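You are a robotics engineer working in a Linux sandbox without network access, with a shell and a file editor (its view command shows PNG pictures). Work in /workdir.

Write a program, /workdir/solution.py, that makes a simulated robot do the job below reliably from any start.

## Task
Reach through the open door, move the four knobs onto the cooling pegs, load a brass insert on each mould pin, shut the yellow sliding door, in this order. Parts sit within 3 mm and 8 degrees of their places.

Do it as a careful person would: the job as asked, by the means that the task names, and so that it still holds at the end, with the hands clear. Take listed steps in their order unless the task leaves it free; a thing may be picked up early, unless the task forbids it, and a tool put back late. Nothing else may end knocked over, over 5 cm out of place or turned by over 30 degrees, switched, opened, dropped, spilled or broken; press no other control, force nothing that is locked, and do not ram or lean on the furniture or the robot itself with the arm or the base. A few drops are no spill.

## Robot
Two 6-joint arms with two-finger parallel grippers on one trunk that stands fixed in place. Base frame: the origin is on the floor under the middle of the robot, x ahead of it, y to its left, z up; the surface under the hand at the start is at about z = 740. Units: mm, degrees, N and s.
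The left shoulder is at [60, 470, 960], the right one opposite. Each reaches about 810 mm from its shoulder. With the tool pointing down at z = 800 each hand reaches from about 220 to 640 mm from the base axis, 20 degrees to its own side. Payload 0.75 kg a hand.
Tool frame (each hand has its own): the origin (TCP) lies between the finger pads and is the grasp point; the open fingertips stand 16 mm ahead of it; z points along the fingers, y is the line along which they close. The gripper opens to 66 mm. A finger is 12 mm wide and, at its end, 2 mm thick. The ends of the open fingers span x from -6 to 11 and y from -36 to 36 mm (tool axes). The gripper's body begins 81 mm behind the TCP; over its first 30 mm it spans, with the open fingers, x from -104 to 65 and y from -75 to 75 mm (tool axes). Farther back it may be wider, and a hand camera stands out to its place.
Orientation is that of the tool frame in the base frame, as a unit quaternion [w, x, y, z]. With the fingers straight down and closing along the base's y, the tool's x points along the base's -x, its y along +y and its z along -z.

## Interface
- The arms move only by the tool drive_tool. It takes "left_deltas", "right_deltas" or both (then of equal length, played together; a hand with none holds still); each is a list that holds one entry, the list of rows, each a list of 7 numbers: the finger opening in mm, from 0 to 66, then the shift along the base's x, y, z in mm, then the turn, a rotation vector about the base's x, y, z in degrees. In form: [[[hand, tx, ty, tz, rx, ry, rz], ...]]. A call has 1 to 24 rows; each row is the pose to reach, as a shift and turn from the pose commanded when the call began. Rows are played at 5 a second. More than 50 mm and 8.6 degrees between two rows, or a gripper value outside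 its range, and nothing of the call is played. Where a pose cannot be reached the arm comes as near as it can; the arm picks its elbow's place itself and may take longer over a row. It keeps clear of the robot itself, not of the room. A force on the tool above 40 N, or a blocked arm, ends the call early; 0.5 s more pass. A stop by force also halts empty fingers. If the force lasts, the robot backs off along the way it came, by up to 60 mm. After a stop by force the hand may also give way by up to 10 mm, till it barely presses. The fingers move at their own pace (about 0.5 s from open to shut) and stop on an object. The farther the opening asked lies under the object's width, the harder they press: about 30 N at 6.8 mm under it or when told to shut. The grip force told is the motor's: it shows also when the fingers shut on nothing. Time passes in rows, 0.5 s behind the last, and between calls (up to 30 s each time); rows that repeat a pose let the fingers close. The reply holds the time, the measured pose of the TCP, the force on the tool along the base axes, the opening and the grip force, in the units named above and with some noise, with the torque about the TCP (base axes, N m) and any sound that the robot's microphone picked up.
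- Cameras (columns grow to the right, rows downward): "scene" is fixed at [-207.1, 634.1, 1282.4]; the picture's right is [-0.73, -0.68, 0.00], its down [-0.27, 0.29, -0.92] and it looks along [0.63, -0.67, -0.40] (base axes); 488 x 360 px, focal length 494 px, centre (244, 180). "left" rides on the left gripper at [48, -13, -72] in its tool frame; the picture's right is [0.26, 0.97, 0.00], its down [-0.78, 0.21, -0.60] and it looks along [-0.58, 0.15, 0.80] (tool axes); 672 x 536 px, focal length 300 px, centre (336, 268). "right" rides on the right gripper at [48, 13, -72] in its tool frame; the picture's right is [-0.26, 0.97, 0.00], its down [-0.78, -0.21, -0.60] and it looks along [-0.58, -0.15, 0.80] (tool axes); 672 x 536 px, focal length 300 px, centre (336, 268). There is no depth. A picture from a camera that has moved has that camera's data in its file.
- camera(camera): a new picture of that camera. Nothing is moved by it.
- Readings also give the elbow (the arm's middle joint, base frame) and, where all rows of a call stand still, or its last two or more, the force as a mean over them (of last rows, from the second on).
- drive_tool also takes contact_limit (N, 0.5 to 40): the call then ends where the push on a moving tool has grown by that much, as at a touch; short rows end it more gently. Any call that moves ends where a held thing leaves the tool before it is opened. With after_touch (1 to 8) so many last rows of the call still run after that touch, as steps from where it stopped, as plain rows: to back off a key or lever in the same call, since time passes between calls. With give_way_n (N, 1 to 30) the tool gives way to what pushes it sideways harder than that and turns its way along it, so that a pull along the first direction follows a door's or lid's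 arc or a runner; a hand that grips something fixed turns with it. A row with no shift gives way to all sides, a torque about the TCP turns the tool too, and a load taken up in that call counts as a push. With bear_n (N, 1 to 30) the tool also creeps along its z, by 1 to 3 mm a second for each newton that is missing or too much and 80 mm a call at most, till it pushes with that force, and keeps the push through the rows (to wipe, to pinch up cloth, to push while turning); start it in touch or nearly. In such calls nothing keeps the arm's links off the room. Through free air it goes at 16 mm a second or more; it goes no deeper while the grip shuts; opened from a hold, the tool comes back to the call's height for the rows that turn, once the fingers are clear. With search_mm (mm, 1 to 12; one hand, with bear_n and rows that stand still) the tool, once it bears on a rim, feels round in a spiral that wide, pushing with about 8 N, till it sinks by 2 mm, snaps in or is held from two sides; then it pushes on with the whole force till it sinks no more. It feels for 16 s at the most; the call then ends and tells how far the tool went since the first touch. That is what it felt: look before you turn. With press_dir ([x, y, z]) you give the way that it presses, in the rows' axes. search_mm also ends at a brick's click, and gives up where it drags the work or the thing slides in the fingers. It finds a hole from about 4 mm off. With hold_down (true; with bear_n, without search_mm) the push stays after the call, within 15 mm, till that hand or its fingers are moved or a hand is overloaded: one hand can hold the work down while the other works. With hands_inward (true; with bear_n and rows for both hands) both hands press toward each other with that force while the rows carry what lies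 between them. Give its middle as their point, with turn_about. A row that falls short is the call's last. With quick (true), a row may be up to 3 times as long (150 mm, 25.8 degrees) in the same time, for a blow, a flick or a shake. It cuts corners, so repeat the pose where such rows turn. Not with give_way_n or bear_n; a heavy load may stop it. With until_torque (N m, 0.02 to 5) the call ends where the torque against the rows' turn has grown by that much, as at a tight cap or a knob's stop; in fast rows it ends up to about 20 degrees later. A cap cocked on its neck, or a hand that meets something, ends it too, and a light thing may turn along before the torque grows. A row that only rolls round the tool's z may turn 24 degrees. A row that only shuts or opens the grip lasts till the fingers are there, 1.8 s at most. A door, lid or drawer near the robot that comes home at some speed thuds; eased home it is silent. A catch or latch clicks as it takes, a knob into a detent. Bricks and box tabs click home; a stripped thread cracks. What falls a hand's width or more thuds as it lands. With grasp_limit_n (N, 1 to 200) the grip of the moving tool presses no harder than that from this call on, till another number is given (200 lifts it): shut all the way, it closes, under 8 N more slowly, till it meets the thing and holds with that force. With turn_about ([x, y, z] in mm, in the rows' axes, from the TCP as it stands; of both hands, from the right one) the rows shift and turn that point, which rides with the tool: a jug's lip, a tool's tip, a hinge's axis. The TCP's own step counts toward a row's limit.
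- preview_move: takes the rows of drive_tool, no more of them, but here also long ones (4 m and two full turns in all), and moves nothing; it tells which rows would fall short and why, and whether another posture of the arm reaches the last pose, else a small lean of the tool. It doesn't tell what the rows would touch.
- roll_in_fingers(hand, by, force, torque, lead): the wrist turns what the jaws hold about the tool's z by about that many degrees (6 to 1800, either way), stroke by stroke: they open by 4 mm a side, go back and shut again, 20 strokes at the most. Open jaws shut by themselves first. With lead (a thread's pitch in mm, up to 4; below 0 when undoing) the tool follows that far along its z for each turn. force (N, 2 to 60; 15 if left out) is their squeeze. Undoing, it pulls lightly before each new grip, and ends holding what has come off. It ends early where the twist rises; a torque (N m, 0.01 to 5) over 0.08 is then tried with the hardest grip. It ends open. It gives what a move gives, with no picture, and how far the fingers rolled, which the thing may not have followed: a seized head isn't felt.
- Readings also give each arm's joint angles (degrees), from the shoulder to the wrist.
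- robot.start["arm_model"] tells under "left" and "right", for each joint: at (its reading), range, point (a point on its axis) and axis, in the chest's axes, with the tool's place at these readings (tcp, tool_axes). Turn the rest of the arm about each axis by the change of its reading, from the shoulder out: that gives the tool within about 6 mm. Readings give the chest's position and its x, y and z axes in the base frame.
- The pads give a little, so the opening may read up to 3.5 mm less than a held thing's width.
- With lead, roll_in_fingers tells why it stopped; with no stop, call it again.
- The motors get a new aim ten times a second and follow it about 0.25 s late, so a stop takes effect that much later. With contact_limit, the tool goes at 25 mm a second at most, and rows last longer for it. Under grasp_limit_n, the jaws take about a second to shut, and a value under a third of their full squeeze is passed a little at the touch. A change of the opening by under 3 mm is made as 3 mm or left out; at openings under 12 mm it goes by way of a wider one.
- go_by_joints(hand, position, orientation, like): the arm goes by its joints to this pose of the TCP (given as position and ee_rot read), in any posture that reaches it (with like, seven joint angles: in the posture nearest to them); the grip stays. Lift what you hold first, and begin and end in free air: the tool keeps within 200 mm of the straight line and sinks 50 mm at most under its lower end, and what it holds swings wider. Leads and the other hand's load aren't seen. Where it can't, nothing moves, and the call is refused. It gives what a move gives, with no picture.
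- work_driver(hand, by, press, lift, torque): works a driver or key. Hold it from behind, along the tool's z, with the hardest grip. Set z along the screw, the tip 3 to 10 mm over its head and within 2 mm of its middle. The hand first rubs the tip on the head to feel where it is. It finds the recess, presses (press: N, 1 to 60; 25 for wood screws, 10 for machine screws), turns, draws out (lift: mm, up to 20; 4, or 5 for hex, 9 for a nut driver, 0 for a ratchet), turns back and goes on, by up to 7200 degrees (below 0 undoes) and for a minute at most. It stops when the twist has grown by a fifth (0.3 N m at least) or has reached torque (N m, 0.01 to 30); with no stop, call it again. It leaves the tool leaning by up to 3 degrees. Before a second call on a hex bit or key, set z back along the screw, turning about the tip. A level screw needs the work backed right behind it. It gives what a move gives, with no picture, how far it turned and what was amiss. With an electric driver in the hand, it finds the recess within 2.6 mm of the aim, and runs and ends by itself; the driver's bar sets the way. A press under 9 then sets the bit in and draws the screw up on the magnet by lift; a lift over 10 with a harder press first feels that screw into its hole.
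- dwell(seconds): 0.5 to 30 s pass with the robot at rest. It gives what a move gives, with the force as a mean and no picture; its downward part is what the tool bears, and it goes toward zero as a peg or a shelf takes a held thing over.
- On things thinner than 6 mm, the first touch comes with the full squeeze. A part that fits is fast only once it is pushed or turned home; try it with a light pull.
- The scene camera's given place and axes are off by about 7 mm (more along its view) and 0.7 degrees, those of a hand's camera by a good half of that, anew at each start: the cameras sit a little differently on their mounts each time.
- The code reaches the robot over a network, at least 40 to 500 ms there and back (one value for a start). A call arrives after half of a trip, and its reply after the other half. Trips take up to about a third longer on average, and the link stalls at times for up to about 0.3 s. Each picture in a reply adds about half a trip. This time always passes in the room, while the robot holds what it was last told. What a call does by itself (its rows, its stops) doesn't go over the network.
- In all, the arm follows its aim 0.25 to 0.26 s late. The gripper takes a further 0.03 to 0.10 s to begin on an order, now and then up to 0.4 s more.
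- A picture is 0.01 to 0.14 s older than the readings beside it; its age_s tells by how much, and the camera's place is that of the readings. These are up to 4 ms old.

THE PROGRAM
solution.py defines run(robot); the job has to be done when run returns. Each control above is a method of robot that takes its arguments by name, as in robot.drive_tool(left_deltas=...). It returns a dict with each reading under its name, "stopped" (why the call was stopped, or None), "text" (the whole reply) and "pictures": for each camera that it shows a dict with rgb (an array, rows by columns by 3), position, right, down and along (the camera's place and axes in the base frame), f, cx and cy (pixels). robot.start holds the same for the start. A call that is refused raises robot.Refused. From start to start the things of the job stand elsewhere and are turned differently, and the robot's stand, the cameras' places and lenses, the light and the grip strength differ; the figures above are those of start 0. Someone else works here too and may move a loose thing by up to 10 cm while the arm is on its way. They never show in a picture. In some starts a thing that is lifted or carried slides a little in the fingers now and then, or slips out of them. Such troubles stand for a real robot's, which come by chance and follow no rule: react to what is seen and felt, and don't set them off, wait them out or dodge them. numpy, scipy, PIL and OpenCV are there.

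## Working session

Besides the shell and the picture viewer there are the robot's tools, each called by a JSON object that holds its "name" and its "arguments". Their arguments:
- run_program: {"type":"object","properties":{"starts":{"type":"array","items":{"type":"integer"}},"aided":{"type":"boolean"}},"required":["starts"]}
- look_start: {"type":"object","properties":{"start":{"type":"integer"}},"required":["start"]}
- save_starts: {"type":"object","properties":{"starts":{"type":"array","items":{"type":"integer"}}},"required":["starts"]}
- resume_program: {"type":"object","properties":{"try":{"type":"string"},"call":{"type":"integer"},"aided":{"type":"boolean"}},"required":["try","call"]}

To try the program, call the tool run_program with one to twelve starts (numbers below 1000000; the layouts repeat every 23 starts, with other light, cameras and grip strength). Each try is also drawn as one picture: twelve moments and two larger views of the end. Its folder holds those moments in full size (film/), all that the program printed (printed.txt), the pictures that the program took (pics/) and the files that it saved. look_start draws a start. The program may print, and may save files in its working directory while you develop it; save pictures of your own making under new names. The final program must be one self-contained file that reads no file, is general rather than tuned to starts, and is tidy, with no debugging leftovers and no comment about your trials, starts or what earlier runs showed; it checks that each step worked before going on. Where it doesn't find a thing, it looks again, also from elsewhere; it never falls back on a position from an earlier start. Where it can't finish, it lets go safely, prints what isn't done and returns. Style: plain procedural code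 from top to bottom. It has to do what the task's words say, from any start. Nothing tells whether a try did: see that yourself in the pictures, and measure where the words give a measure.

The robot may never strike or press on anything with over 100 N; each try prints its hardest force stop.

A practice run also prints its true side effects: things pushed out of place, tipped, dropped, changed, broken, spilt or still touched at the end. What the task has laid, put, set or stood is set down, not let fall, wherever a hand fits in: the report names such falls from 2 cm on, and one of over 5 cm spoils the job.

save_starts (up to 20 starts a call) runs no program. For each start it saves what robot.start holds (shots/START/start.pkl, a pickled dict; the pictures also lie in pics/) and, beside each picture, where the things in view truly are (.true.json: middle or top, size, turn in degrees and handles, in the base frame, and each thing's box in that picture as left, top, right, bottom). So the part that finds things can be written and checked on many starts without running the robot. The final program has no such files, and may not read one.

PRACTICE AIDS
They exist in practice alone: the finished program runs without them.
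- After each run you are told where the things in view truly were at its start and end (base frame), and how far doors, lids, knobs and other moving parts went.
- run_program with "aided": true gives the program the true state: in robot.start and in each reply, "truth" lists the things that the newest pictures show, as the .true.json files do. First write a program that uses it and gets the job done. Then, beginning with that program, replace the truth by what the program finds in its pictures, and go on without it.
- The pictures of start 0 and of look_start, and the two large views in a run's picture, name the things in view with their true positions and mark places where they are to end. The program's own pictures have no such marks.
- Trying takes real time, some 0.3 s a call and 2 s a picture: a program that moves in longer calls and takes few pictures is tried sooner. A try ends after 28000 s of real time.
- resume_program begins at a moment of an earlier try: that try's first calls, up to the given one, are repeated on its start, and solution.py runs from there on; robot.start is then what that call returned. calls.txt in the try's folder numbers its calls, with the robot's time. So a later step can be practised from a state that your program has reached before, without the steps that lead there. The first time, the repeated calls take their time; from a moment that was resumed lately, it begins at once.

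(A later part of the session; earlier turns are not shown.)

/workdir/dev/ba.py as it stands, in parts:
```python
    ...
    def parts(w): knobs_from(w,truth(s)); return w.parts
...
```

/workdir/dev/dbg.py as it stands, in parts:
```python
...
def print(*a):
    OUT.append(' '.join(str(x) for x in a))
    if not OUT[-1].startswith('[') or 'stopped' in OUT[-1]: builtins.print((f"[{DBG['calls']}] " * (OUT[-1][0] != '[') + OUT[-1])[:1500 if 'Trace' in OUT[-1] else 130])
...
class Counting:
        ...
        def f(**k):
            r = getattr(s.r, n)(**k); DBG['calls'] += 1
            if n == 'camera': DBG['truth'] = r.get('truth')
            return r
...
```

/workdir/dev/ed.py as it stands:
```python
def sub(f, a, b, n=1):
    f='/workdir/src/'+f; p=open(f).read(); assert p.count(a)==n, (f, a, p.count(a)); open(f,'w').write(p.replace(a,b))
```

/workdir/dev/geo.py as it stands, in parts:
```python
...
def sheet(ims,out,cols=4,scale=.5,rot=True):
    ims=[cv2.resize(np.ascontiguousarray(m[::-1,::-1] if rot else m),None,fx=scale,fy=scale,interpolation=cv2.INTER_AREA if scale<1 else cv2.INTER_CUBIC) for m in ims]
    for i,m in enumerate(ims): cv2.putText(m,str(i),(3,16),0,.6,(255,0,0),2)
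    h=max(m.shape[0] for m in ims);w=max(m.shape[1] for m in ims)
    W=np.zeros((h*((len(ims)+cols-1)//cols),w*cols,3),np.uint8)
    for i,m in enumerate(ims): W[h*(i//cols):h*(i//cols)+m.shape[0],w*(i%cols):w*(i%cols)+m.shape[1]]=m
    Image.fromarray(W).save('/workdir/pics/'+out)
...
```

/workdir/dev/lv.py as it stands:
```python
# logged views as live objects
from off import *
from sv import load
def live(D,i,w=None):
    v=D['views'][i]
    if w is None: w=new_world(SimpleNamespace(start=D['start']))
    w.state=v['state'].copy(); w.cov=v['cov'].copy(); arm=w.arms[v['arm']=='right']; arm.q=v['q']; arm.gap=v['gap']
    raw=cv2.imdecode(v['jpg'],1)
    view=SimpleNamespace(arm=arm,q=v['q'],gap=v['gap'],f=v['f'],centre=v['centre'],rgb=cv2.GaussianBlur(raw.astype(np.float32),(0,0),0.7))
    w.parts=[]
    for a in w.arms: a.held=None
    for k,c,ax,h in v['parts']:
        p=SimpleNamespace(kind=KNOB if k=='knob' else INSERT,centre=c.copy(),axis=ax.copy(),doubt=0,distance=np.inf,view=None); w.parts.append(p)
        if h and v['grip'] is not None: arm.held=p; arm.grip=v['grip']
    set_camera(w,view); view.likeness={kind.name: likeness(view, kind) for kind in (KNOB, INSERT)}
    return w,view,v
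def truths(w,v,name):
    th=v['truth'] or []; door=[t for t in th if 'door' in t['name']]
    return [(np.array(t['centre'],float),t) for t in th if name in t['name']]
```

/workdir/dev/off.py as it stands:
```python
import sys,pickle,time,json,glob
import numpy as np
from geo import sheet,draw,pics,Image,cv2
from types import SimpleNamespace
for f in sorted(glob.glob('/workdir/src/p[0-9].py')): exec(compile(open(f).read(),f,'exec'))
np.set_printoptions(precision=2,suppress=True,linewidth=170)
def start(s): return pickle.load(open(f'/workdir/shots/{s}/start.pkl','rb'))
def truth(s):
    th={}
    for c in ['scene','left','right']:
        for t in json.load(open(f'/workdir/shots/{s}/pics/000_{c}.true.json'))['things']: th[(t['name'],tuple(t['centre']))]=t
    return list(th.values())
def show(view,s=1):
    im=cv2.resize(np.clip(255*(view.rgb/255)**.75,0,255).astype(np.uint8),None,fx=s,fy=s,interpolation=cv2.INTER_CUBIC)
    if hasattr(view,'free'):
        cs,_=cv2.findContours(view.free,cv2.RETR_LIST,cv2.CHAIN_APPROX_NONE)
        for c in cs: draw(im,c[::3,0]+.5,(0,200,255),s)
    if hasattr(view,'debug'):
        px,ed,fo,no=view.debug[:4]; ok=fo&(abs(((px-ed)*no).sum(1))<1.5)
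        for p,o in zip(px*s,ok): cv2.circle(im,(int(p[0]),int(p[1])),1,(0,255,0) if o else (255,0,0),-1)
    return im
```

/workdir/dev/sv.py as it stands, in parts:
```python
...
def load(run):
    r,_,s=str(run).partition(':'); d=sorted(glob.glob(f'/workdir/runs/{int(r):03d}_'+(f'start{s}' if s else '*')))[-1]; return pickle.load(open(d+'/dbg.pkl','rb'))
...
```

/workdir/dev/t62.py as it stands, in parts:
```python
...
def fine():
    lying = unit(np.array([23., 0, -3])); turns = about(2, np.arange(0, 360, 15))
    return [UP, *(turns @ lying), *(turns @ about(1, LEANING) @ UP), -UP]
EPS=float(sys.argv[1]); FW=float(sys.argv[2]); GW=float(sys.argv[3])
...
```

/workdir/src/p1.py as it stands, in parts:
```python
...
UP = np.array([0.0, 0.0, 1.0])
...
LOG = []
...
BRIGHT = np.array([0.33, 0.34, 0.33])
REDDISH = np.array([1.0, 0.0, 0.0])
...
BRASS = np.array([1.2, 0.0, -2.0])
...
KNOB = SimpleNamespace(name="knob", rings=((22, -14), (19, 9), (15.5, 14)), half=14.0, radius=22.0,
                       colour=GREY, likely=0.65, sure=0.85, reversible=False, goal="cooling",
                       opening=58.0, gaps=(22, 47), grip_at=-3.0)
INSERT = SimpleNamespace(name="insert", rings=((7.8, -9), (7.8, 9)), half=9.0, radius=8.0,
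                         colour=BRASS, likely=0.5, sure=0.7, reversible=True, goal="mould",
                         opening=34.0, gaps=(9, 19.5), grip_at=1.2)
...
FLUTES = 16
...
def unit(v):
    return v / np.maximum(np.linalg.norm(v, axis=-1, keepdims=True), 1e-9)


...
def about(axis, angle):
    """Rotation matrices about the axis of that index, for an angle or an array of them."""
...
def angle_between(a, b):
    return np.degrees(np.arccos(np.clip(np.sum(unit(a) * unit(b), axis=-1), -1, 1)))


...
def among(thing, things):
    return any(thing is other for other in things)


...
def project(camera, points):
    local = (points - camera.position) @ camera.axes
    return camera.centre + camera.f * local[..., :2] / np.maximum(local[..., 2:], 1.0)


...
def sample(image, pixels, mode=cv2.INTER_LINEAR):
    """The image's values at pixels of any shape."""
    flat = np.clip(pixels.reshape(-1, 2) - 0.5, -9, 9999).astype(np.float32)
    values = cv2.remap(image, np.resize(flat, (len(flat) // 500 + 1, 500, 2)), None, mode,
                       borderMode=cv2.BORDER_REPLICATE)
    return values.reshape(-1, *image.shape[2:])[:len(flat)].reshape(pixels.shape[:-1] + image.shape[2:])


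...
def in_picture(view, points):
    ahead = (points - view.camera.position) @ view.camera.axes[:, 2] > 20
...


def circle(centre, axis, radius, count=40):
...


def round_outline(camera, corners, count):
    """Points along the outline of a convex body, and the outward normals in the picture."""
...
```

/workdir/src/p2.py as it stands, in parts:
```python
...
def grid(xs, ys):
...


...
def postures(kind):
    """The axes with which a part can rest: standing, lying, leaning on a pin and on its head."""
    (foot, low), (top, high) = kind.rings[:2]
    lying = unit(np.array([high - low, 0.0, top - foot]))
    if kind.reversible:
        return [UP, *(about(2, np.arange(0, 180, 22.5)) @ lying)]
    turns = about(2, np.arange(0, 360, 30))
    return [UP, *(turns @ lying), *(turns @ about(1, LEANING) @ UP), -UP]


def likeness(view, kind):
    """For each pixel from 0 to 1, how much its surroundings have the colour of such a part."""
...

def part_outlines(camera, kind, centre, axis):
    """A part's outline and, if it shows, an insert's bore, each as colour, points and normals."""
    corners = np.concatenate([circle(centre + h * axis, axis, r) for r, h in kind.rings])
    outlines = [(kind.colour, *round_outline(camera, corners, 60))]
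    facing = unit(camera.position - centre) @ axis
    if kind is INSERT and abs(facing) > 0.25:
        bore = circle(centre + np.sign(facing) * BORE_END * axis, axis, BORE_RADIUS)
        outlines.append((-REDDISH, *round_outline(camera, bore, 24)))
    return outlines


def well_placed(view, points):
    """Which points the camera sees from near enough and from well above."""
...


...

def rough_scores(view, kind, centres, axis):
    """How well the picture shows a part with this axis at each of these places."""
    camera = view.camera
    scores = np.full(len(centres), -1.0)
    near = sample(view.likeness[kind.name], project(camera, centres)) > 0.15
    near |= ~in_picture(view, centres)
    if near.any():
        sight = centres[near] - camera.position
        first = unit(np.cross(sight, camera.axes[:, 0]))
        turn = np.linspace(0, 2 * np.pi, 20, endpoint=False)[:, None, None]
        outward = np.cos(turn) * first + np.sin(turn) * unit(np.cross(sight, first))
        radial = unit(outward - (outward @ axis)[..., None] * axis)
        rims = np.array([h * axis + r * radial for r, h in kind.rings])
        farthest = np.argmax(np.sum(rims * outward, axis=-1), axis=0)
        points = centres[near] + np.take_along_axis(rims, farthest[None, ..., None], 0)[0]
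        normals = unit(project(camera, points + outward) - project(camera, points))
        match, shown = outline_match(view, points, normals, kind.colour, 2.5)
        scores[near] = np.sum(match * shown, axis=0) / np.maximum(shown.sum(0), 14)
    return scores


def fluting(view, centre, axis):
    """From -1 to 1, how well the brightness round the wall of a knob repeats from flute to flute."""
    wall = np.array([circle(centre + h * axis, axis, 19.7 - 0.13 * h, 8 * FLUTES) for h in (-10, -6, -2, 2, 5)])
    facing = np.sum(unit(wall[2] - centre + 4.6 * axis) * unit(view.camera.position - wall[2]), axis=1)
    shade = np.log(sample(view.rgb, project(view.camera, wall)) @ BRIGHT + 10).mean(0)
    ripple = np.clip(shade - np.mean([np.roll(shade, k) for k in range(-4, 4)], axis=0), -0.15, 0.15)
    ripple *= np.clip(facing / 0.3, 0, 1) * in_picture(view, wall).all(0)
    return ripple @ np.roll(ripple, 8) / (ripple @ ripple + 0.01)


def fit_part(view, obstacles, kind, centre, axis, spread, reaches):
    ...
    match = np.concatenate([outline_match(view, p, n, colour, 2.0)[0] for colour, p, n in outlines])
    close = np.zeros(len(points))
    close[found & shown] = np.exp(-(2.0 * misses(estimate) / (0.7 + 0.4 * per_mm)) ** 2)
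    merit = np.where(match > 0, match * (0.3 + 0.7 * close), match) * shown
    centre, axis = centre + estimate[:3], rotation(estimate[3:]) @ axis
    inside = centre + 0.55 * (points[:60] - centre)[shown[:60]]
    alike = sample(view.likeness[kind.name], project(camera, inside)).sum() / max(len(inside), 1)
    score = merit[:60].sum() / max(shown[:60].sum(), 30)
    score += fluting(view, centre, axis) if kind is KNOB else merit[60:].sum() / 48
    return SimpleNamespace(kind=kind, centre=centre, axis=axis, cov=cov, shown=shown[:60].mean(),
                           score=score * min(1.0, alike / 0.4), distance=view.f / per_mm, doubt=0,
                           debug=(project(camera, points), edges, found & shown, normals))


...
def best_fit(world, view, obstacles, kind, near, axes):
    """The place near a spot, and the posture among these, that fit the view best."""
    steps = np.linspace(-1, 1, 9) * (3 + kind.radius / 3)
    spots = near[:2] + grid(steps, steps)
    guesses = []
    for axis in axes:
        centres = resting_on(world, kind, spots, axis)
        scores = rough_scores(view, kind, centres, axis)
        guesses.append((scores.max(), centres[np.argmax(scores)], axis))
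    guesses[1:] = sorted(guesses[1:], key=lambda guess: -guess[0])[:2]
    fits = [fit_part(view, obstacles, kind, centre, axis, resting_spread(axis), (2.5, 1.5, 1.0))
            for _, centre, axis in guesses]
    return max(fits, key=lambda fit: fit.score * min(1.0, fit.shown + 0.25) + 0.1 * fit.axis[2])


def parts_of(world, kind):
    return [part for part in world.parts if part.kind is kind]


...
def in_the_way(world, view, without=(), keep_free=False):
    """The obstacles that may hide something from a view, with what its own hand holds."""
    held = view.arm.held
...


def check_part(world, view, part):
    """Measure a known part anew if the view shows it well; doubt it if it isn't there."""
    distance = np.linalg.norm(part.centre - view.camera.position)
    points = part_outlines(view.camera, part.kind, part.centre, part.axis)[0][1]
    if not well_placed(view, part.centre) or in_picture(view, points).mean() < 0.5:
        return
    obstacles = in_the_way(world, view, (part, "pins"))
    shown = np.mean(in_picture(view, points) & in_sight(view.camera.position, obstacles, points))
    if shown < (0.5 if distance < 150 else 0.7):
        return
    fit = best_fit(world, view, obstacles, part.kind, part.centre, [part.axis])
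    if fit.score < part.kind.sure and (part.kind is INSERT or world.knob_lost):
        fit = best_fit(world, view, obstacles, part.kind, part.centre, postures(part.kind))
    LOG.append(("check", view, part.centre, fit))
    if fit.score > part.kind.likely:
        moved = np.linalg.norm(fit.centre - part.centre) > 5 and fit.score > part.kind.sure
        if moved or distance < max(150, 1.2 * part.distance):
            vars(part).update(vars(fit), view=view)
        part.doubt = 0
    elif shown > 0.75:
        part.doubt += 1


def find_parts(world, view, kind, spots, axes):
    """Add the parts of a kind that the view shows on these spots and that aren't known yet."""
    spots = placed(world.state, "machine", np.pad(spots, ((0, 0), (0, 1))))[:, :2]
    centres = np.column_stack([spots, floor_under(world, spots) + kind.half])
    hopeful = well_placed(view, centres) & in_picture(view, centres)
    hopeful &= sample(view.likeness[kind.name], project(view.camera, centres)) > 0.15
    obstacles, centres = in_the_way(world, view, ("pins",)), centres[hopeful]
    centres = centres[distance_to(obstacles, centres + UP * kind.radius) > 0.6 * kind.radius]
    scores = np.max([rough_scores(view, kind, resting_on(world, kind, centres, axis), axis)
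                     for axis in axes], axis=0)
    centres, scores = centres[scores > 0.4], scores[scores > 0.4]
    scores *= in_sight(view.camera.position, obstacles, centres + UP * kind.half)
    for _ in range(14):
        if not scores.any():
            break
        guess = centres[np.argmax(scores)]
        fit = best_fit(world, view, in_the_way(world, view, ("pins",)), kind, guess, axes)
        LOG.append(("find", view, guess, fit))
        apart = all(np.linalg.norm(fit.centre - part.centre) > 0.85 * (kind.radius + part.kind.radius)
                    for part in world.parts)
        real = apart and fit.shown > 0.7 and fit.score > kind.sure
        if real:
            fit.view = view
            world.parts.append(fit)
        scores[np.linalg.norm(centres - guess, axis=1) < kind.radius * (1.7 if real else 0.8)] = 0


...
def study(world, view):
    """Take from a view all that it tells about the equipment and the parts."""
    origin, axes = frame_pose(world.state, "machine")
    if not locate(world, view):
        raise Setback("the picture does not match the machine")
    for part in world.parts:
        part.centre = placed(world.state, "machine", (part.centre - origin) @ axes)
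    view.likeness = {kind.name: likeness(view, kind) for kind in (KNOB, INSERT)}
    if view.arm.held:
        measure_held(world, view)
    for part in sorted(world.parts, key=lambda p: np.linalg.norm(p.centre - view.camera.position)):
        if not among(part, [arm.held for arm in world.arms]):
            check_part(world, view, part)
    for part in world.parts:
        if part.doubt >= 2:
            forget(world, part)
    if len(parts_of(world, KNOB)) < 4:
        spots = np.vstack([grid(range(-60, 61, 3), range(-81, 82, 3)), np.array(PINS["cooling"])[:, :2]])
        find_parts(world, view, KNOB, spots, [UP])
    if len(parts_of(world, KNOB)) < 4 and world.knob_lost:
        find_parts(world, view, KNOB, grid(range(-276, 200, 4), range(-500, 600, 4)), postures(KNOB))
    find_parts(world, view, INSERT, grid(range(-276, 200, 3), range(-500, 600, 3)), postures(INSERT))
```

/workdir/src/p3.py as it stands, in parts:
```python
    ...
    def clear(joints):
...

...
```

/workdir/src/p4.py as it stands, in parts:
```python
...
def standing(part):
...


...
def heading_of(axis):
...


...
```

```bash
cd /workdir/dev; python3 - <<'E'
from ed import sub
sub('p2.py','''    turns = about(2, np.arange(0, 360, 30))
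''','''    turns = about(2, np.arange(0, 360, 15))
''')
sub('p2.py','''def part_outlines(camera, kind, centre, axis):
    """A part's outline and, if it shows, an insert's bore, each as colour, points and normals."""
''','''def coloured_like(view, kind, centres):
    """At which of these places the picture has the colour of such a part."""
    beside = np.outer([-0.55, 0, 0.55], kind.radius * view.camera.axes[:, 0])[:, None]
    return sample(view.likeness[kind.name], project(view.camera, centres + beside)).mean(0) > 0.15


def grain_of(view):
    """For each pixel, the way in which the brightness changes round it: the cosine and sine of
    twice its angle, times how clearly it does."""
    down, right = np.gradient(np.log(view.rgb @ BRIGHT + 10).astype(np.float32))
    right, down = np.array([right, down]) * np.minimum(1, 0.04 / (np.hypot(right, down) + 1e-6))
    sums = cv2.GaussianBlur(np.dstack([right ** 2 - down ** 2, 2 * right * down, right ** 2 + down ** 2]), (0, 0), 2)
    return sums[..., :2] / (sums[..., 2:] + 1e-4)


def part_outlines(camera, kind, centre, axis):
    """A part's outline and, where it shows, an insert's bore or the brass in a knob's underside,
    each as colour, points and normals."""
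''')
sub('p2.py','''        outlines.append((-REDDISH, *round_outline(camera, bore, 24)))
''','''        outlines.append((-REDDISH, *round_outline(camera, bore, 24)))
    if kind is KNOB and facing < -0.25:
        outlines.append((BRASS, *round_outline(camera, circle(centre - kind.half * axis, axis, INSERT.radius), 24)))
''')
sub('p2.py','''    near = sample(view.likeness[kind.name], project(camera, centres)) > 0.15
    near |= ~in_picture(view, centres)
''','''    near = coloured_like(view, kind, centres) | ~in_picture(view, centres)
''')
sub('p2.py','''def fluting(view, centre, axis):
''','''def knob_wall(axis, heights, radial):
    """Points on a knob's wall, from its middle, at these heights and in these directions."""
    return np.array([h * axis + (19.7 - 0.13 * h) * radial for h in heights])


def grain_scores(view, centres, axis):
    """How well the picture's grain runs along the wall of a knob at each of these places."""
    radial = circle(np.zeros(3), axis, 1.0, 20)
    radial = radial[np.argsort(radial @ (centres.mean(0) - view.camera.position))[:7]]
    points = centres[:, None, None] + knob_wall(axis, (-10.5, -5.5, -0.5, 4.5), radial)
    pixels = project(view.camera, points)
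    x, y = np.moveaxis(unit(project(view.camera, points + axis - 0.13 * radial) - pixels), -1, 0)
    grain = sample(view.grain, pixels)
    return np.mean((grain[..., 0] * (y * y - x * x) - grain[..., 1] * 2 * x * y) * in_picture(view, points), (1, 2))


def fluting(view, centre, axis):
''')
sub('p2.py','''    wall = np.array([circle(centre + h * axis, axis, 19.7 - 0.13 * h, 8 * FLUTES) for h in (-10, -6, -2, 2, 5)])
    facing = np.sum(unit(wall[2] - centre + 4.6 * axis) * unit(view.camera.position - wall[2]), axis=1)
''','''    radial = circle(np.zeros(3), axis, 1.0, 8 * FLUTES)
    wall = centre + knob_wall(axis, (-10, -6, -2, 2, 5), radial)
    facing = np.sum((radial + 0.13 * axis) * unit(view.camera.position - wall[2]), axis=1)
''')
sub('p2.py','''    score += fluting(view, centre, axis) if kind is KNOB else merit[60:].sum() / 48
''','''    score += merit[60:].sum() / 48 + (fluting(view, centre, axis) if kind is KNOB else 0.0)
''')
sub('p2.py','''        scores = rough_scores(view, kind, centres, axis)
        guesses.append((scores.max(), centres[np.argmax(scores)], axis))
    guesses[1:] = sorted(guesses[1:], key=lambda guess: -guess[0])[:2]
''','''        scores = rough_scores(view, kind, centres, axis)
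        if kind is KNOB and abs(axis[2]) < 0.98:
            scores += grain_scores(view, centres, axis)
        guesses.append((scores.max() + (abs(axis[2]) > 0.98) * 9, centres[np.argmax(scores)], axis))
    guesses = sorted(guesses, key=lambda guess: -guess[0])[:3 if kind is INSERT else 5]
''')
sub('p2.py','''    hopeful = well_placed(view, centres) & in_picture(view, centres)
    hopeful &= sample(view.likeness[kind.name], project(view.camera, centres)) > 0.15
''','''    hopeful = well_placed(view, centres) & in_picture(view, centres) & coloured_like(view, kind, centres)
''')
sub('p2.py','''                     for axis in axes], axis=0)
''','''                     for axis in axes[::1 + len(axes) // 20]], axis=0)
''')
sub('p2.py','''        apart = all(np.linalg.norm(fit.centre - part.centre) > 0.85 * (kind.radius + part.kind.radius)
                    for part in world.parts)
        real = apart and fit.shown > 0.7 and fit.score > kind.sure
        if real:
            fit.view = view
            world.parts.append(fit)
''','''        rivals = [part for part in world.parts
                  if np.linalg.norm(fit.centre - part.centre) < 0.85 * (kind.radius + part.kind.radius)]
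        real = fit.shown > 0.7 and fit.score > kind.sure and all(part.kind.radius < kind.radius for part in rivals)
        if real:
            fit.view = view
            world.parts = [part for part in world.parts if not among(part, rivals)] + [fit]
''')
sub('p2.py','''    view.likeness = {kind.name: likeness(view, kind) for kind in (KNOB, INSERT)}
''','''    view.likeness, view.grain = {kind.name: likeness(view, kind) for kind in (KNOB, INSERT)}, grain_of(view)
''')
E
sed -i 's/view.likeness={kind.name: likeness(view, kind) for kind in (KNOB, INSERT)}/&; view.grain=grain_of(view)/' lv.py
cat > t63.py <<'E'
from lv import *
import time
D=load('23:4')
for i in range(25,len(D['views'])):
    w,view,v=live(D,i)
    tr=np.array([380.,-248,760]); tr[:2]+=w.state[24:26]-[523.,-110.]+[0,-2]
    w.parts=[p for p in w.parts if np.linalg.norm(p.centre-tr)>25]
    if i==51: continue
    n=len(w.parts); t0=time.time(); LOG.clear()
    find_parts(w, view, KNOB, grid(range(-276, 200, 4), range(-500, 600, 4)), postures(KNOB))
    vis=well_placed(view,tr) and in_picture(view,tr[None])[0]
    fs=sorted([l[3] for l in LOG if l[0]=='find'],key=lambda f:-f.score)
    wrong=[f for f in fs if np.linalg.norm(f.centre-tr)>30 and f.shown>0.7 and all(np.linalg.norm(f.centre-p.centre)>37 for p in w.parts[:n])]
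    print(i,'vis' if vis else '   ','%.1fs'%(time.time()-t0),'false %.2f'%(wrong[0].score if wrong else 0),[('%.2f'%p.score,(p.centre-tr).round(1).tolist(),round(angle_between(p.axis,UP)),round(heading_of(p.axis))) for p in w.parts[n:]])
E
python3 t63.py
```

```text
25     1.7s false 0.45 []
26     2.0s false 0.60 []
27 vis 1.6s false 0.58 [('1.41', [0.8, -0.3, 0.0], 97, 137)]
28 vis 1.6s false 0.43 []
29 vis 1.7s false 0.56 [('1.22', [0.9, -1.5, 0.0], 97, 138)]
30     1.7s false 0.45 []
31     1.6s false 0.31 []
32     1.5s false 0.52 []
33     1.5s false 0.63 []
34     1.5s false 0.55 []
35     1.6s false 0.35 []
36     1.7s false 0.78 []
37     0.5s false 0.22 []
38     1.8s false 0.46 []
39     1.6s false 0.47 []
40     1.7s false 0.37 []
41     1.4s false 0.19 []
42 vis 1.4s false 0.56 []
43 vis 1.4s false 0.31 []
44     1.4s false 0.36 []
45     1.8s false 0.33 []
46     1.7s false 0.32 []
47     1.7s false 0.38 []
48     1.3s false 0.15 []
49     1.2s false 0.19 []
50     0.6s false 0.23 []
52 vis 1.4s false 0.48 [('0.88', [0.2, -1.1, -0.0], 97, 137)]
53     1.7s false 0.36 []
54 vis 1.5s false 0.71 [('1.48', [-0.4, 1.0, 0.0], 97, 138)]
55     1.8s false 0.55 []
56 vis 1.5s false 0.77 []
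57     1.6s false 0.64 []
58     1.1s false 0.48 []
59     0.5s false 0.00 []
60     1.8s false 0.60 []
61     0.4s false 0.00 []
62     1.7s false 0.44 []
63     1.5s false 0.55 []
64     2.0s false 0.62 []
65     1.5s false 0.21 []
66     1.5s false 0.49 []
67 vis 1.6s false 0.43 [('1.43', [0.3, 0.2, 0.0], 97, 137)]
68 vis 1.4s false 0.56 [('1.31', [-0.9, 1.7, 0.1], 97, 139)]
69 vis 1.7s false 0.63 []
70 vis 1.6s false 0.65 [('1.49', [-0.8, -0.9, 0.0], 97, 140)]
71     1.6s false 0.61 []
72 vis 1.5s false 0.49 [('1.03', [-0.8, -1.2, 0.0], 97, 137)]
73 vis 1.7s false 0.45 []
74     1.7s false 0.72 []
75     2.0s false 0.51 []
76     1.8s false 0.71 []
77     1.7s false 0.41 []
78     1.5s false 0.45 []
79     1.6s false 0.44 []
80     1.5s false 0.65 []
81     1.5s false 0.26 []
82     1.1s false 0.17 []
83     0.5s false 0.24 []
84 vis 1.4s false 0.61 []
85     1.6s false 0.43 []
86     0.7s false 0.52 []
87     0.5s false 0.22 []
88     1.8s false 0.37 []
89     0.4s false 0.00 []
90     0.6s false 0.24 []
91     1.6s false 0.56 []
92     2.0s false 0.64 []
93     1.6s false 0.38 []
94     1.7s false 0.23 []
95 vis 1.7s false 0.65 []
96 vis 1.7s false 0.70 []
97     1.1s false 0.16 []
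98     1.8s false 0.70 []
99     1.7s false 0.39 []
100     1.7s false 0.42 []
101     1.7s false 0.39 []
102     1.5s false 0.63 []
103 vis 1.6s false 0.50 [('0.87', [0.8, 0.1, -0.0], 97, 139)]
104     1.6s false 0.26 []
105 vis 1.6s false 0.48 []
106     1.6s false 0.43 []
107     0.9s false 0.00 []
108     0.5s false 0.28 []
109     1.7s false 0.50 []
110     1.4s false 0.75 []
```

```bash
cd /workdir/dev; cat > t64.py <<'E'
from lv import *
D=load('23:4')
for i in (56,69,84,96,105):
    w,view,v=live(D,i)
    tr=np.array([380.,-248,760]); tr[:2]+=w.state[24:26]-[523.,-110.]+[0,-2]
    w.parts=[p for p in w.parts if np.linalg.norm(p.centre-tr)>25]
    n=len(w.parts); LOG.clear()
    find_parts(w, view, KNOB, grid(range(-276, 200, 4), range(-500, 600, 4)), postures(KNOB))
    print(i)
    for l in LOG:
        f=l[3]; print('   ',(l[2]-tr).round(),(f.centre-tr).round(),'%.2f %.2f'%(f.score,f.shown),round(angle_between(f.axis,UP)),round(heading_of(f.axis)))
E
python3 t64.py
```

```text
56
    [-48. 280.   6.] [-46. 280.  15.] 0.77 0.72 30 73
    [-55. 228.   6.] [-44. 221.  16.] 0.49 1.00 30 51
    [-29. -63.   6.] [-36. -56.   6.] 0.00 0.73 0 67
    [-59.  20.   6.] [-57.  22.  15.] 0.17 0.83 32 150
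    [-56. 296.   6.] [-50. 302.   6.] 0.44 0.65 0 29
    [-31. 241.  -6.] [-30. 239.   4.] 0.16 1.00 33 73
    [-81. -72.   6.] [-90. -69.   0.] 0.17 0.70 97 -61
    [-39.  25.   6.] [-37.  21.  12.] 0.35 1.00 97 -169
    [-14.  -7.  -6.] [-5. -4.  0.] 0.68 0.98 97 -41
    [-54. -48.   6.] [-58. -48.  12.] 0.28 0.78 97 -109
    [-43. 257.   6.] [-45. 260.  16.] 0.53 1.00 32 59
    [-88.  76.   6.] [-89.  79.  15.] 0.05 0.58 29 34
    [-50. 208.   6.] [-49. 207.   6.] 0.50 1.00 0 -173
    [-30. 213.  -6.] [-30. 211.   4.] 0.18 0.93 33 103
69
    [-56. 345.   6.] [-56. 338.  15.] 0.53 0.77 33 98
    [129. 276.  34.] [129. 271.  43.] 0.41 0.42 32 -121
    [ 73. 263.  34.] [ 74. 263.  43.] 0.43 0.78 30 -133
    [-51. 265.   6.] [-50. 268.  16.] 0.41 0.75 30 73
    [ 73. 283.  34.] [ 80. 277.  34.] 0.45 0.83 0 -174
    [249. 250.  34.] [254. 260.  34.] 0.46 0.18 0 -115
    [102. 183.  89.] [100. 183.  89.] 0.63 1.00 0 58
    [-51. 285.   6.] [-51. 281.  15.] 0.45 0.75 31 76
    [249. 270.  34.] [257. 267.  34.] 0.58 0.27 0 -135
    [-48. 329.   6.] [-52. 339.  15.] 0.53 0.95 29 82
    [-72. 333.   6.] [-73. 345.   6.] 0.43 0.55 0 -94
    [-56. 305.   6.] [-54. 294.  15.] 0.43 0.73 31 74
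    [-53. 369.   6.] [-53. 358.  12.] 0.30 0.87 97 -43
    [-46. 201.   6.] [-49. 207.   6.] 0.58 0.67 0 30
84
    [-82. -68.   6.] [-71. -55.   6.] 0.26 0.90 0 -100
    [-90. -80.  -6.] [-100.  -87.   -6.] -0.00 0.33 0 -162
    [-47. 265.   6.] [-46. 265.  15.] 0.56 0.78 34 71
    [-75. 253.   6.] [-72. 255.  15.] 0.39 0.58 31 139
    [-31. 241.  -6.] [-32. 241.   3.] 0.26 1.00 33 76
    [-30. -63.   6.] [-26. -60.  12.] 0.12 0.88 97 2
    [-54. 197.  -6.] [-54. 207.   6.] 0.61 1.00 0 41
    [-59.  21.   6.] [-58.  22.  15.] 0.30 0.83 31 150
    [-47. 285.   6.] [-47. 275.  16.] 0.60 0.65 34 76
    [-71. 233.   6.] [-60. 232.   6.] 0.24 1.00 0 70
    [-54. -47.   6.] [-60. -46.   6.] 0.07 0.75 0 66
    [-31.  29.   6.] [-33.  39.  12.] 0.67 0.73 97 -83
    [-50. 225.   6.] [-56. 217.   6.] 0.55 1.00 0 140
    [-15.  -7.  -6.] [-6. -4.  0.] 0.66 0.98 97 -41
96
    [ 138. -240.   -6.] [ 143. -249.   -6.] 0.41 1.00 0 -29
    [ 129. -200.   -6.] [ 141. -198.    0.] 0.38 1.00 97 -106
    [ 153. -216.   -6.] [ 155. -206.   -6.] 0.40 1.00 0 -25
    [-70. -56.   6.] [-74. -51.   6.] 0.19 0.53 0 -165
    [ 125. -220.   -6.] [ 134. -229.    0.] 0.44 1.00 97 -120
    [ 158. -240.   -6.] [ 153. -242.   -6.] 0.37 1.00 0 24
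    [ 186. -239.   -6.] [ 188. -242.    0.] 0.70 1.00 97 -104
    [ 146. -260.   -6.] [ 147. -260.   -6.] 0.52 1.00 0 30
    [ 174. -256.   -6.] [ 176. -256.   -6.] 0.23 1.00 0 50
    [ 173. -220.   -6.] [ 161. -224.   -6.] 0.27 1.00 0 -97
    [ 145. -192.   -6.] [ 155. -204.   -6.] 0.37 1.00 0 4
    [ 161. -200.   -6.] [ 148. -193.   -0.] 0.53 1.00 97 -104
    [ 148. -128.   -6.] [ 159. -139.   -6.] 0.47 1.00 0 39
    [153.  24.  34.] [163.  19.  43.] 0.28 0.50 32 2
105
    [ 129. -196.   -6.] [ 134. -206.   -6.] 0.22 0.85 0 -80
    [ 121. -240.   -6.] [ 125. -242.   -0.] 0.44 1.00 97 -122
    [ 166. -272.   -6.] [ 162. -271.    0.] 0.81 0.70 97 75
    [ 125. -220.   -6.] [ 135. -230.   -6.] 0.39 1.00 0 -6
    [ 182. -291.   -6.] [ 174. -294.    0.] 0.51 0.68 97 37
    [ 138. -256.   -6.] [ 143. -251.   -6.] 0.40 1.00 0 -32
    [ 182. -259.   -6.] [ 173. -262.    0.] 0.51 0.55 97 56
    [ 147. -116.   -6.] [ 158. -116.   -6.] 0.35 0.95 0 74
    [ 141. -236.   -6.] [ 148. -242.   -6.] 0.40 0.87 0 -2
    [ 132. -176.   -6.] [ 121. -184.   -0.] 0.35 0.78 97 60
    [ 54. -54.   8.] [ 62. -46.  14.] 0.48 0.78 97 -91
    [ 114. -277.   -6.] [ 125. -271.   -6.] 0.33 1.00 0 -138
    [  99. -361.   -6.] [  91. -369.    0.] 0.17 0.88 97 -150
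    [ 145. -216.   -6.] [ 152. -219.   -6.] 0.60 0.68 0 -21
```

```bash
cd /workdir/dev; python3 - <<'E'
from ed import sub
import re
p=open('/workdir/src/p2.py').read()
a=p.index('def knob_wall'); b=p.index('def fluting')
p=p[:a]+p[b:]
p=p.replace('def rough_scores','''def knob_wall(axis, heights, radial):
    """Points on a knob's wall, from its middle, at these heights and in these directions."""
    return np.array([h * axis + (19.7 - 0.13 * h) * radial for h in heights])


def grain_scores(view, centres, axis):
    """How well the picture's grain runs along the wall of a knob at each of these places."""
    side = unit(np.cross(axis, centres - view.camera.position))
    turn = np.linspace(-0.9, 0.9, 5)[:, None, None]
    radial = np.sin(turn) * side + np.cos(turn) * np.cross(axis, side)
    points = centres + knob_wall(axis, (-10, -3, 4), radial)
    pixels = project(view.camera, points)
    x, y = np.moveaxis(unit(project(view.camera, points + axis - 0.13 * radial) - pixels), -1, 0)
    grain = sample(view.grain, pixels)
    return np.mean((grain[..., 0] * (y * y - x * x) - grain[..., 1] * 2 * x * y) * in_picture(view, points), (0, 1))


def rough_scores''')
open('/workdir/src/p2.py','w').write(p)
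sub('p2.py','''        scores[near] = np.sum(match * shown, axis=0) / np.maximum(shown.sum(0), 14)
''','''        scores[near] = np.sum(match * shown, axis=0) / np.maximum(shown.sum(0), 14)
        if kind is KNOB:
            scores[near] += grain_scores(view, centres[near], axis)
''')
sub('p2.py','''        if kind is KNOB and abs(axis[2]) < 0.98:
            scores += grain_scores(view, centres, axis)
''','')
E
python3 t63.py | awk '$2=="vis" || $4>0.7 || $5!="[]"'
```

```text
27 vis 1.6s false 0.38 [('0.89', [15.5, -14.8, 3.3], 33, -29)]
28 vis 1.7s false 0.46 []
29 vis 1.7s false 0.49 [('1.23', [0.9, -1.5, 0.0], 97, 138)]
42 vis 1.4s false 0.57 []
43 vis 1.4s false 0.25 []
52 vis 1.4s false 0.42 [('0.89', [0.3, -1.1, -0.0], 97, 137)]
54 vis 1.3s false 0.55 [('1.48', [-0.4, 1.0, 0.0], 97, 138)]
56 vis 1.3s false 0.77 [('1.47', [0.1, 0.2, -0.0], 97, 138)]
62     1.6s false 0.78 []
67 vis 1.6s false 0.35 [('1.41', [0.2, 0.0, 0.0], 97, 137)]
68 vis 1.3s false 0.53 [('1.31', [-0.9, 1.7, 0.1], 97, 139)]
69 vis 1.8s false 0.45 [('1.12', [-0.7, 0.6, -0.0], 97, 139)]
70 vis 1.5s false 0.62 [('1.49', [-0.8, -0.9, 0.0], 97, 140)]
72 vis 1.4s false 0.46 [('1.00', [1.0, -0.1, -0.0], 97, 138)]
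73 vis 1.6s false 0.48 []
84 vis 1.3s false 0.60 [('1.55', [0.1, 0.7, 0.0], 97, 140)]
95 vis 1.6s false 0.45 []
96 vis 1.6s false 0.53 []
103 vis 1.4s false 0.57 []
105 vis 1.4s false 0.68 [('0.95', [0.7, -0.4, 0.0], 97, 138)]
```

```bash
cd /workdir/dev; python3 - <<'E'
from ed import sub
sub('p2.py','for axis in axes[::1 + len(axes) // 20]]','for axis in axes]')
E
python3 t63.py | awk '$2=="vis" || $4>0.7 || $5!="[]"'; sed -i 's/for i in (56,69,84,96,105)/for i in (96,103,95)/' t64.py; python3 t64.py
```

```text
27 vis 2.3s false 0.43 [('1.41', [0.8, -0.3, 0.0], 97, 137)]
28 vis 2.7s false 0.43 []
29 vis 2.6s false 0.50 [('1.23', [0.9, -1.5, 0.0], 97, 138)]
42 vis 1.7s false 0.51 []
43 vis 1.6s false 0.24 []
52 vis 1.7s false 0.39 [('0.96', [-1.1, -0.1, 0.0], 97, 141)]
54 vis 1.6s false 0.59 [('1.49', [-0.4, 0.9, 0.0], 97, 138)]
56 vis 1.7s false 0.77 [('1.48', [0.0, 0.2, -0.0], 97, 138)]
67 vis 2.9s false 0.46 [('1.43', [0.3, 0.2, 0.0], 97, 137)]
68 vis 1.9s false 0.56 [('1.31', [-0.9, 1.7, 0.1], 97, 139)]
69 vis 3.8s false 0.45 [('1.11', [-0.5, 0.6, -0.0], 97, 138)]
70 vis 2.9s false 0.66 [('1.49', [-0.8, -0.9, 0.0], 97, 140)]
72 vis 2.4s false 0.49 [('1.03', [-0.8, -1.2, 0.0], 97, 137)]
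73 vis 3.3s false 0.47 []
84 vis 2.1s false 0.62 [('1.51', [-0.0, 0.9, 0.0], 97, 139)]
95 vis 3.1s false 0.45 []
96 vis 3.2s false 0.45 [('0.86', [11.8, -8.6, 3.7], 32, -47)]
103 vis 2.5s false 0.40 [('1.01', [-0.8, -0.7, 0.0], 97, 138)]
105 vis 2.7s false 0.67 [('0.95', [0.7, -0.4, 0.0], 97, 138)]
110     2.0s false 0.75 []
96
    [ 141. -196.   -6.] [ 154. -206.   -6.] 0.43 1.00 0 -29
    [ 133. -228.   -6.] [ 134. -229.    0.] 0.45 1.00 97 -121
    [ 1. -2. -6.] [ 0. -0.  0.] 1.26 0.68 97 139
    [ 138. -248.   -6.] [ 135. -238.    0.] 0.39 1.00 97 -121
    [ 149. -212.   -6.] [ 155. -207.   -6.] 0.33 1.00 0 -39
    [ 117. -212.   -6.] [ 129. -208.    0.] 0.39 1.00 97 -92
    [ 140. -176.   -6.] [ 151. -186.   -6.] 0.28 1.00 0 -96
    [-14. -11.  -6.] [-3. -6. -6.] 0.55 0.52 0 67
    [ 154. -240.   -6.] [ 153. -241.   -6.] 0.34 1.00 0 -31
    [53. 26.  8.] [45. 24. -0.] 0.40 0.72 97 74
    [ 62. -29.   8.] [ 63. -29.  14.] 0.27 0.78 97 -94
    [ 18. -14.  -6.] [12. -9.  4.] 0.86 0.83 32 -47
    [ 177. -219.   -6.] [ 174. -209.   -6.] 0.30 1.00 0 -1
    [  83. -353.   -6.] [  81. -364.    0.] 0.28 1.00 97 76
103
    [ 51. 154.   8.] [ 56. 164.   8.] 0.33 1.00 0 -172
    [ 141. -192.   -6.] [ 139. -202.    0.] 0.31 0.87 97 -105
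    [ 1.  2. -6.] [-1. -1.  0.] 1.01 0.78 97 138
    [ 50. 190.   8.] [ 56. 190.   8.] 0.32 1.00 0 -154
    [ 50. 222.   8.] [ 55. 222.   8.] 0.40 1.00 0 -155
    [57. 47.  8.] [63. 51. 14.] 0.26 1.00 97 -77
    [ 51. 118.   8.] [ 58. 118.  14.] 0.37 1.00 97 -93
    [ 59. 139.   8.] [ 71. 146.   8.] 0.30 0.60 0 -2
    [ 58. 175.   8.] [ 55. 185.   8.] 0.32 1.00 0 -179
    [52. 70.  8.] [59. 81. 14.] 0.30 1.00 97 -93
    [52. 90.  8.] [61. 99.  8.] 0.24 1.00 0 -23
    [57. 23.  8.] [46. 12. -6.] 0.19 0.68 0 -29
    [ 53. 246.   8.] [ 56. 243.  14.] 0.35 0.87 97 93
    [ 133. -216.   -6.] [ 142. -206.    0.] 0.40 0.85 97 -117
95
    [60. 83.  8.] [72. 88.  8.] 0.40 0.67 0 1
    [ 55. 150.   8.] [ 62. 156.  14.] 0.39 0.95 97 -93
    [ 54. 190.   8.] [ 47. 196.  -6.] 0.18 0.92 0 179
    [ 59. 123.   8.] [ 63. 122.  14.] 0.45 0.87 97 -93
    [ 54. 170.   8.] [ 62. 160.  14.] 0.40 0.95 97 -92
    [52. 62.  8.] [62. 71. 14.] 0.42 1.00 97 92
    [ 54. 210.   8.] [ 61. 201.  14.] 0.34 0.83 97 -92
    [ 49. 230.   8.] [ 61. 223.  14.] 0.35 0.83 97 -92
    [57. 35.  8.] [50. 24. -6.] 0.15 0.92 0 -161
    [ 45. 242.  -6.] [ 46. 250.  -6.] 0.25 0.50 0 -149
    [ 61. 259.   8.] [ 57. 256.   8.] 0.27 0.72 0 76
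    [ 5. -2. -6.] [0. 0. 0.] 1.19 0.48 97 137
    [-60. 309.   6.] [-60. 303.  15.] 0.27 0.75 30 89
    [165. 284.  34.] [157. 285.  34.] 0.08 0.75 0 -143
```

```bash
cd /workdir/dev; python3 - <<'E'
from ed import sub
sub('p2.py','''    if fit.score < part.kind.sure and (part.kind is INSERT or world.knob_lost):
        fit = best_fit(world, view, obstacles, part.kind, part.centre, postures(part.kind))
''','''    if fit.score < part.kind.sure or not standing(part):
        other = best_fit(world, view, obstacles, part.kind, part.centre, postures(part.kind))
        fit = other if convincing(other) and other.score > fit.score else fit
''')
sub('p2.py','''def parts_of(world, kind):
''','''def convincing(fit):
    """Whether a fit is good enough to believe in; the more of it is hidden, the better it has to be."""
    return fit.shown > 0.45 and fit.score > fit.kind.sure + 1.5 * max(0.8 - fit.shown, 0)


def parts_of(world, kind):
''')
sub('p2.py','''        real = fit.shown > 0.7 and fit.score > kind.sure and all(part.kind.radius < kind.radius for part in rivals)
        if real:
''','''        if convincing(fit) and all(part.kind.radius < kind.radius for part in rivals):
''')
sub('p2.py','''        scores[np.linalg.norm(centres - guess, axis=1) < kind.radius * (1.7 if real else 0.8)] = 0
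''','''        scores[np.linalg.norm(centres - guess, axis=1) < kind.radius * (1.7 if fit.score > kind.sure else 0.8)] = 0
''')
E
cat > t65.py <<'E'
# regression: check_part and find_parts on logged views against truth
from lv import *
import time
for run in sys.argv[1:]:
    D=load(run); t0=time.time(); bad=0; n=0; found={'knob':0,'insert':0}
    door=[t for v in D['views'] for t in (v['truth'] or []) if 'door' in t['name']]
    off=np.array(door[0]['centre'][:2])+[81,-383.4]
    for i in range(4,len(D['views']),2):
        w,view,v=live(D,i)
        if not v['truth']: continue
        sh=np.append(w.state[24:26]-off,0)
        def err(p):
            th=[t for t in v['truth'] if p.kind.name in t['name'] and 'rack' not in t['name']]
            if not th: return 999,0
            t=min(th,key=lambda t:np.linalg.norm(t['centre']+sh-p.centre)); a=angle_between(p.axis,UP); tt=t.get('tilt') or 0
            if p.kind is INSERT: a=min(a,180-a); tt=min(tt,180-tt)
            return np.linalg.norm(t['centre']+sh-p.centre),abs(a-tt)
        for p in w.parts:
            if p is view.arm.held: continue
            check_part(w,view,p)
            if p.view is view:
                n+=1; e=err(p)
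                if e[0]>7 or e[1]>15: print(run,i,'check',p.kind.name,p.centre,p.axis,'%.2f %.2f'%(p.score,p.shown),np.round(e))
        if i%4==0:
            w.parts=[p for p in w.parts if p is view.arm.held]; k=len(w.parts)
            find_parts(w, view, KNOB, grid(range(-276, 200, 4), range(-500, 600, 4)), postures(KNOB))
            find_parts(w, view, INSERT, grid(range(-276, 200, 3), range(-500, 600, 3)), postures(INSERT))
            for p in w.parts:
                if p is view.arm.held: continue
                e=err(p); found[p.kind.name]+=1
                if e[0]>7 or e[1]>15: print(run,i,'find',p.kind.name,p.centre,p.axis,'%.2f %.2f'%(p.score,p.shown),np.round(e))
    print(run,'checked',n,found,'%.0fs'%(time.time()-t0),flush=True)
E
(python3 t65.py 23:1 23:6 23:8 23:9 23:4 > /tmp/a.txt 2>&1 &  python3 t65.py 23:11 23:13 23:15 23:16 23:17 23:18 > /tmp/b.txt 2>&1; wait); cat /tmp/a.txt /tmp/b.txt
```

```text
23:1 64 find knob [ 278.  -199.3  775.4] [-0.2  0.5  0.9] 1.41 0.72 [15. 31.]
23:1 checked 33 {'knob': 11, 'insert': 7} 47s
23:6 4 check knob [500.4  35.2 858.5] [-0.5  0.2  0.9] 1.14 0.68 [13. 32.]
23:6 checked 44 {'knob': 9, 'insert': 12} 64s
23:8 checked 34 {'knob': 9, 'insert': 12} 55s
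23:9 checked 58 {'knob': 10, 'insert': 24} 62s
23:4 32 check insert [299.1 218.8 749. ] [ 0. -0.  1.] 1.37 1.00 [8. 0.]
23:4 32 find insert [299.1 218.8 749. ] [ 0. -0.  1.] 1.37 1.00 [8. 0.]
23:4 44 check knob [ 338.9 -252.9  774.9] [0.3 0.4 0.9] 0.98 1.00 [12. 31.]
23:4 68 find knob [ 344.5 -264.5  775.2] [ 0.5 -0.2  0.9] 1.24 0.72 [15. 31.]
23:4 checked 65 {'knob': 26, 'insert': 10} 87s
23:11 68 find knob [ 280.2 -197.6  775.3] [-0.2  0.5  0.8] 1.36 0.63 [13. 34.]
23:11 checked 34 {'knob': 9, 'insert': 9} 52s
23:13 checked 32 {'knob': 8, 'insert': 9} 57s
23:15 checked 50 {'knob': 11, 'insert': 12} 59s
23:16 checked 32 {'knob': 7, 'insert': 9} 57s
23:17 16 find knob [452.2   0.8 857.6] [-0.3 -0.5  0.8] 1.23 1.00 [14. 38.]
23:17 checked 49 {'knob': 10, 'insert': 16} 78s
23:18 checked 42 {'knob': 7, 'insert': 17} 44s
```

```bash
cd /workdir/dev; cat > t66.py <<'E'
from lv import *
ims=[]
for run,i,c in (('23:1',64,[278,-199.3,775.4]),('23:6',4,[500.4,35.2,858.5]),('23:4',44,[338.9,-252.9,774.9]),('23:4',68,[344.5,-264.5,775.2]),('23:17',16,[452.2,.8,857.6])):
    D=load(run); w,view,v=live(D,i); c=np.array(c)
    p=min(w.parts,key=lambda p:np.linalg.norm(p.centre-c)); ob=in_the_way(w,view,(p,'pins'))
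    fs=[best_fit(w,view,ob,KNOB,p.centre,[UP]),best_fit(w,view,ob,KNOB,c,postures(KNOB)[25:49])]
    for f in fs:
        print(run,i,p.centre,f.centre,f.axis,'%.2f %.2f fl %.2f gr %.2f'%(f.score,f.shown,fluting(view,f.centre,f.axis),grain_scores(view,f.centre[None],f.axis)[0]))
        px=project(view.camera,p.centre); r=40*view.f/((p.centre-view.camera.position)@view.camera.axes[:,2])
        raw=cv2.imdecode(v['jpg'],1); s=190/r
        M=np.array([[s,0,190-s*px[0]],[0,s,190-s*px[1]]]); im=cv2.warpAffine(raw,M,(380,380),flags=cv2.INTER_CUBIC)
        for q in np.vstack([f.debug[0],project(view.camera,circle(f.centre+14*f.axis,f.axis,15.5))]): cv2.circle(im,tuple(np.round((q-.5-px)*s+190).astype(int)),2,(255,0,255),-1)
        ims.append(im)
sheet(ims,'sv.png',cols=4,scale=1)
E
python3 t66.py
```

```text
23:1 64 [ 282.1 -209.5  766. ] [ 282.1 -209.6  766. ] [0. 0. 1.] 1.25 0.72 fl 0.40 gr 0.28
23:1 64 [ 282.1 -209.5  766. ] [ 278.1 -198.7  775.3] [-0.2  0.5  0.8] 1.44 0.70 fl 0.70 gr 0.29
23:6 4 [510.6  30.4 849. ] [510.5  30.4 849. ] [-0. -0.  1.] 0.73 0.70 fl -0.01 gr 0.34
23:6 4 [510.6  30.4 849. ] [500.5  35.1 858.5] [-0.5  0.2  0.9] 1.12 0.68 fl 0.54 gr 0.21
23:4 44 [ 338.9 -253.2  774.9] [ 333.9 -262.7  766.1] [ 0. -0.  1.] 0.81 1.00 fl 0.21 gr 0.45
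23:4 44 [ 338.9 -253.2  774.9] [ 340.5 -254.7  775.5] [0.3 0.4 0.9] 0.73 1.00 fl 0.37 gr 0.11
23:4 68 [ 335.3 -260.5  766. ] [ 335.1 -260.3  766. ] [0. 0. 1.] 1.09 0.72 fl 0.35 gr 0.41
23:4 68 [ 335.3 -260.5  766. ] [ 342.5 -264.2  774.9] [ 0.5 -0.2  0.8] 1.06 0.72 fl 0.55 gr 0.31
23:17 16 [459.5  11.6 849.1] [459.5  11.6 849.1] [ 0. -0.  1.] 1.17 1.00 fl 0.52 gr 0.36
23:17 16 [459.5  11.6 849.1] [452.6   1.4 857.2] [-0.3 -0.5  0.8] 1.29 1.00 fl 0.61 gr -0.07
```

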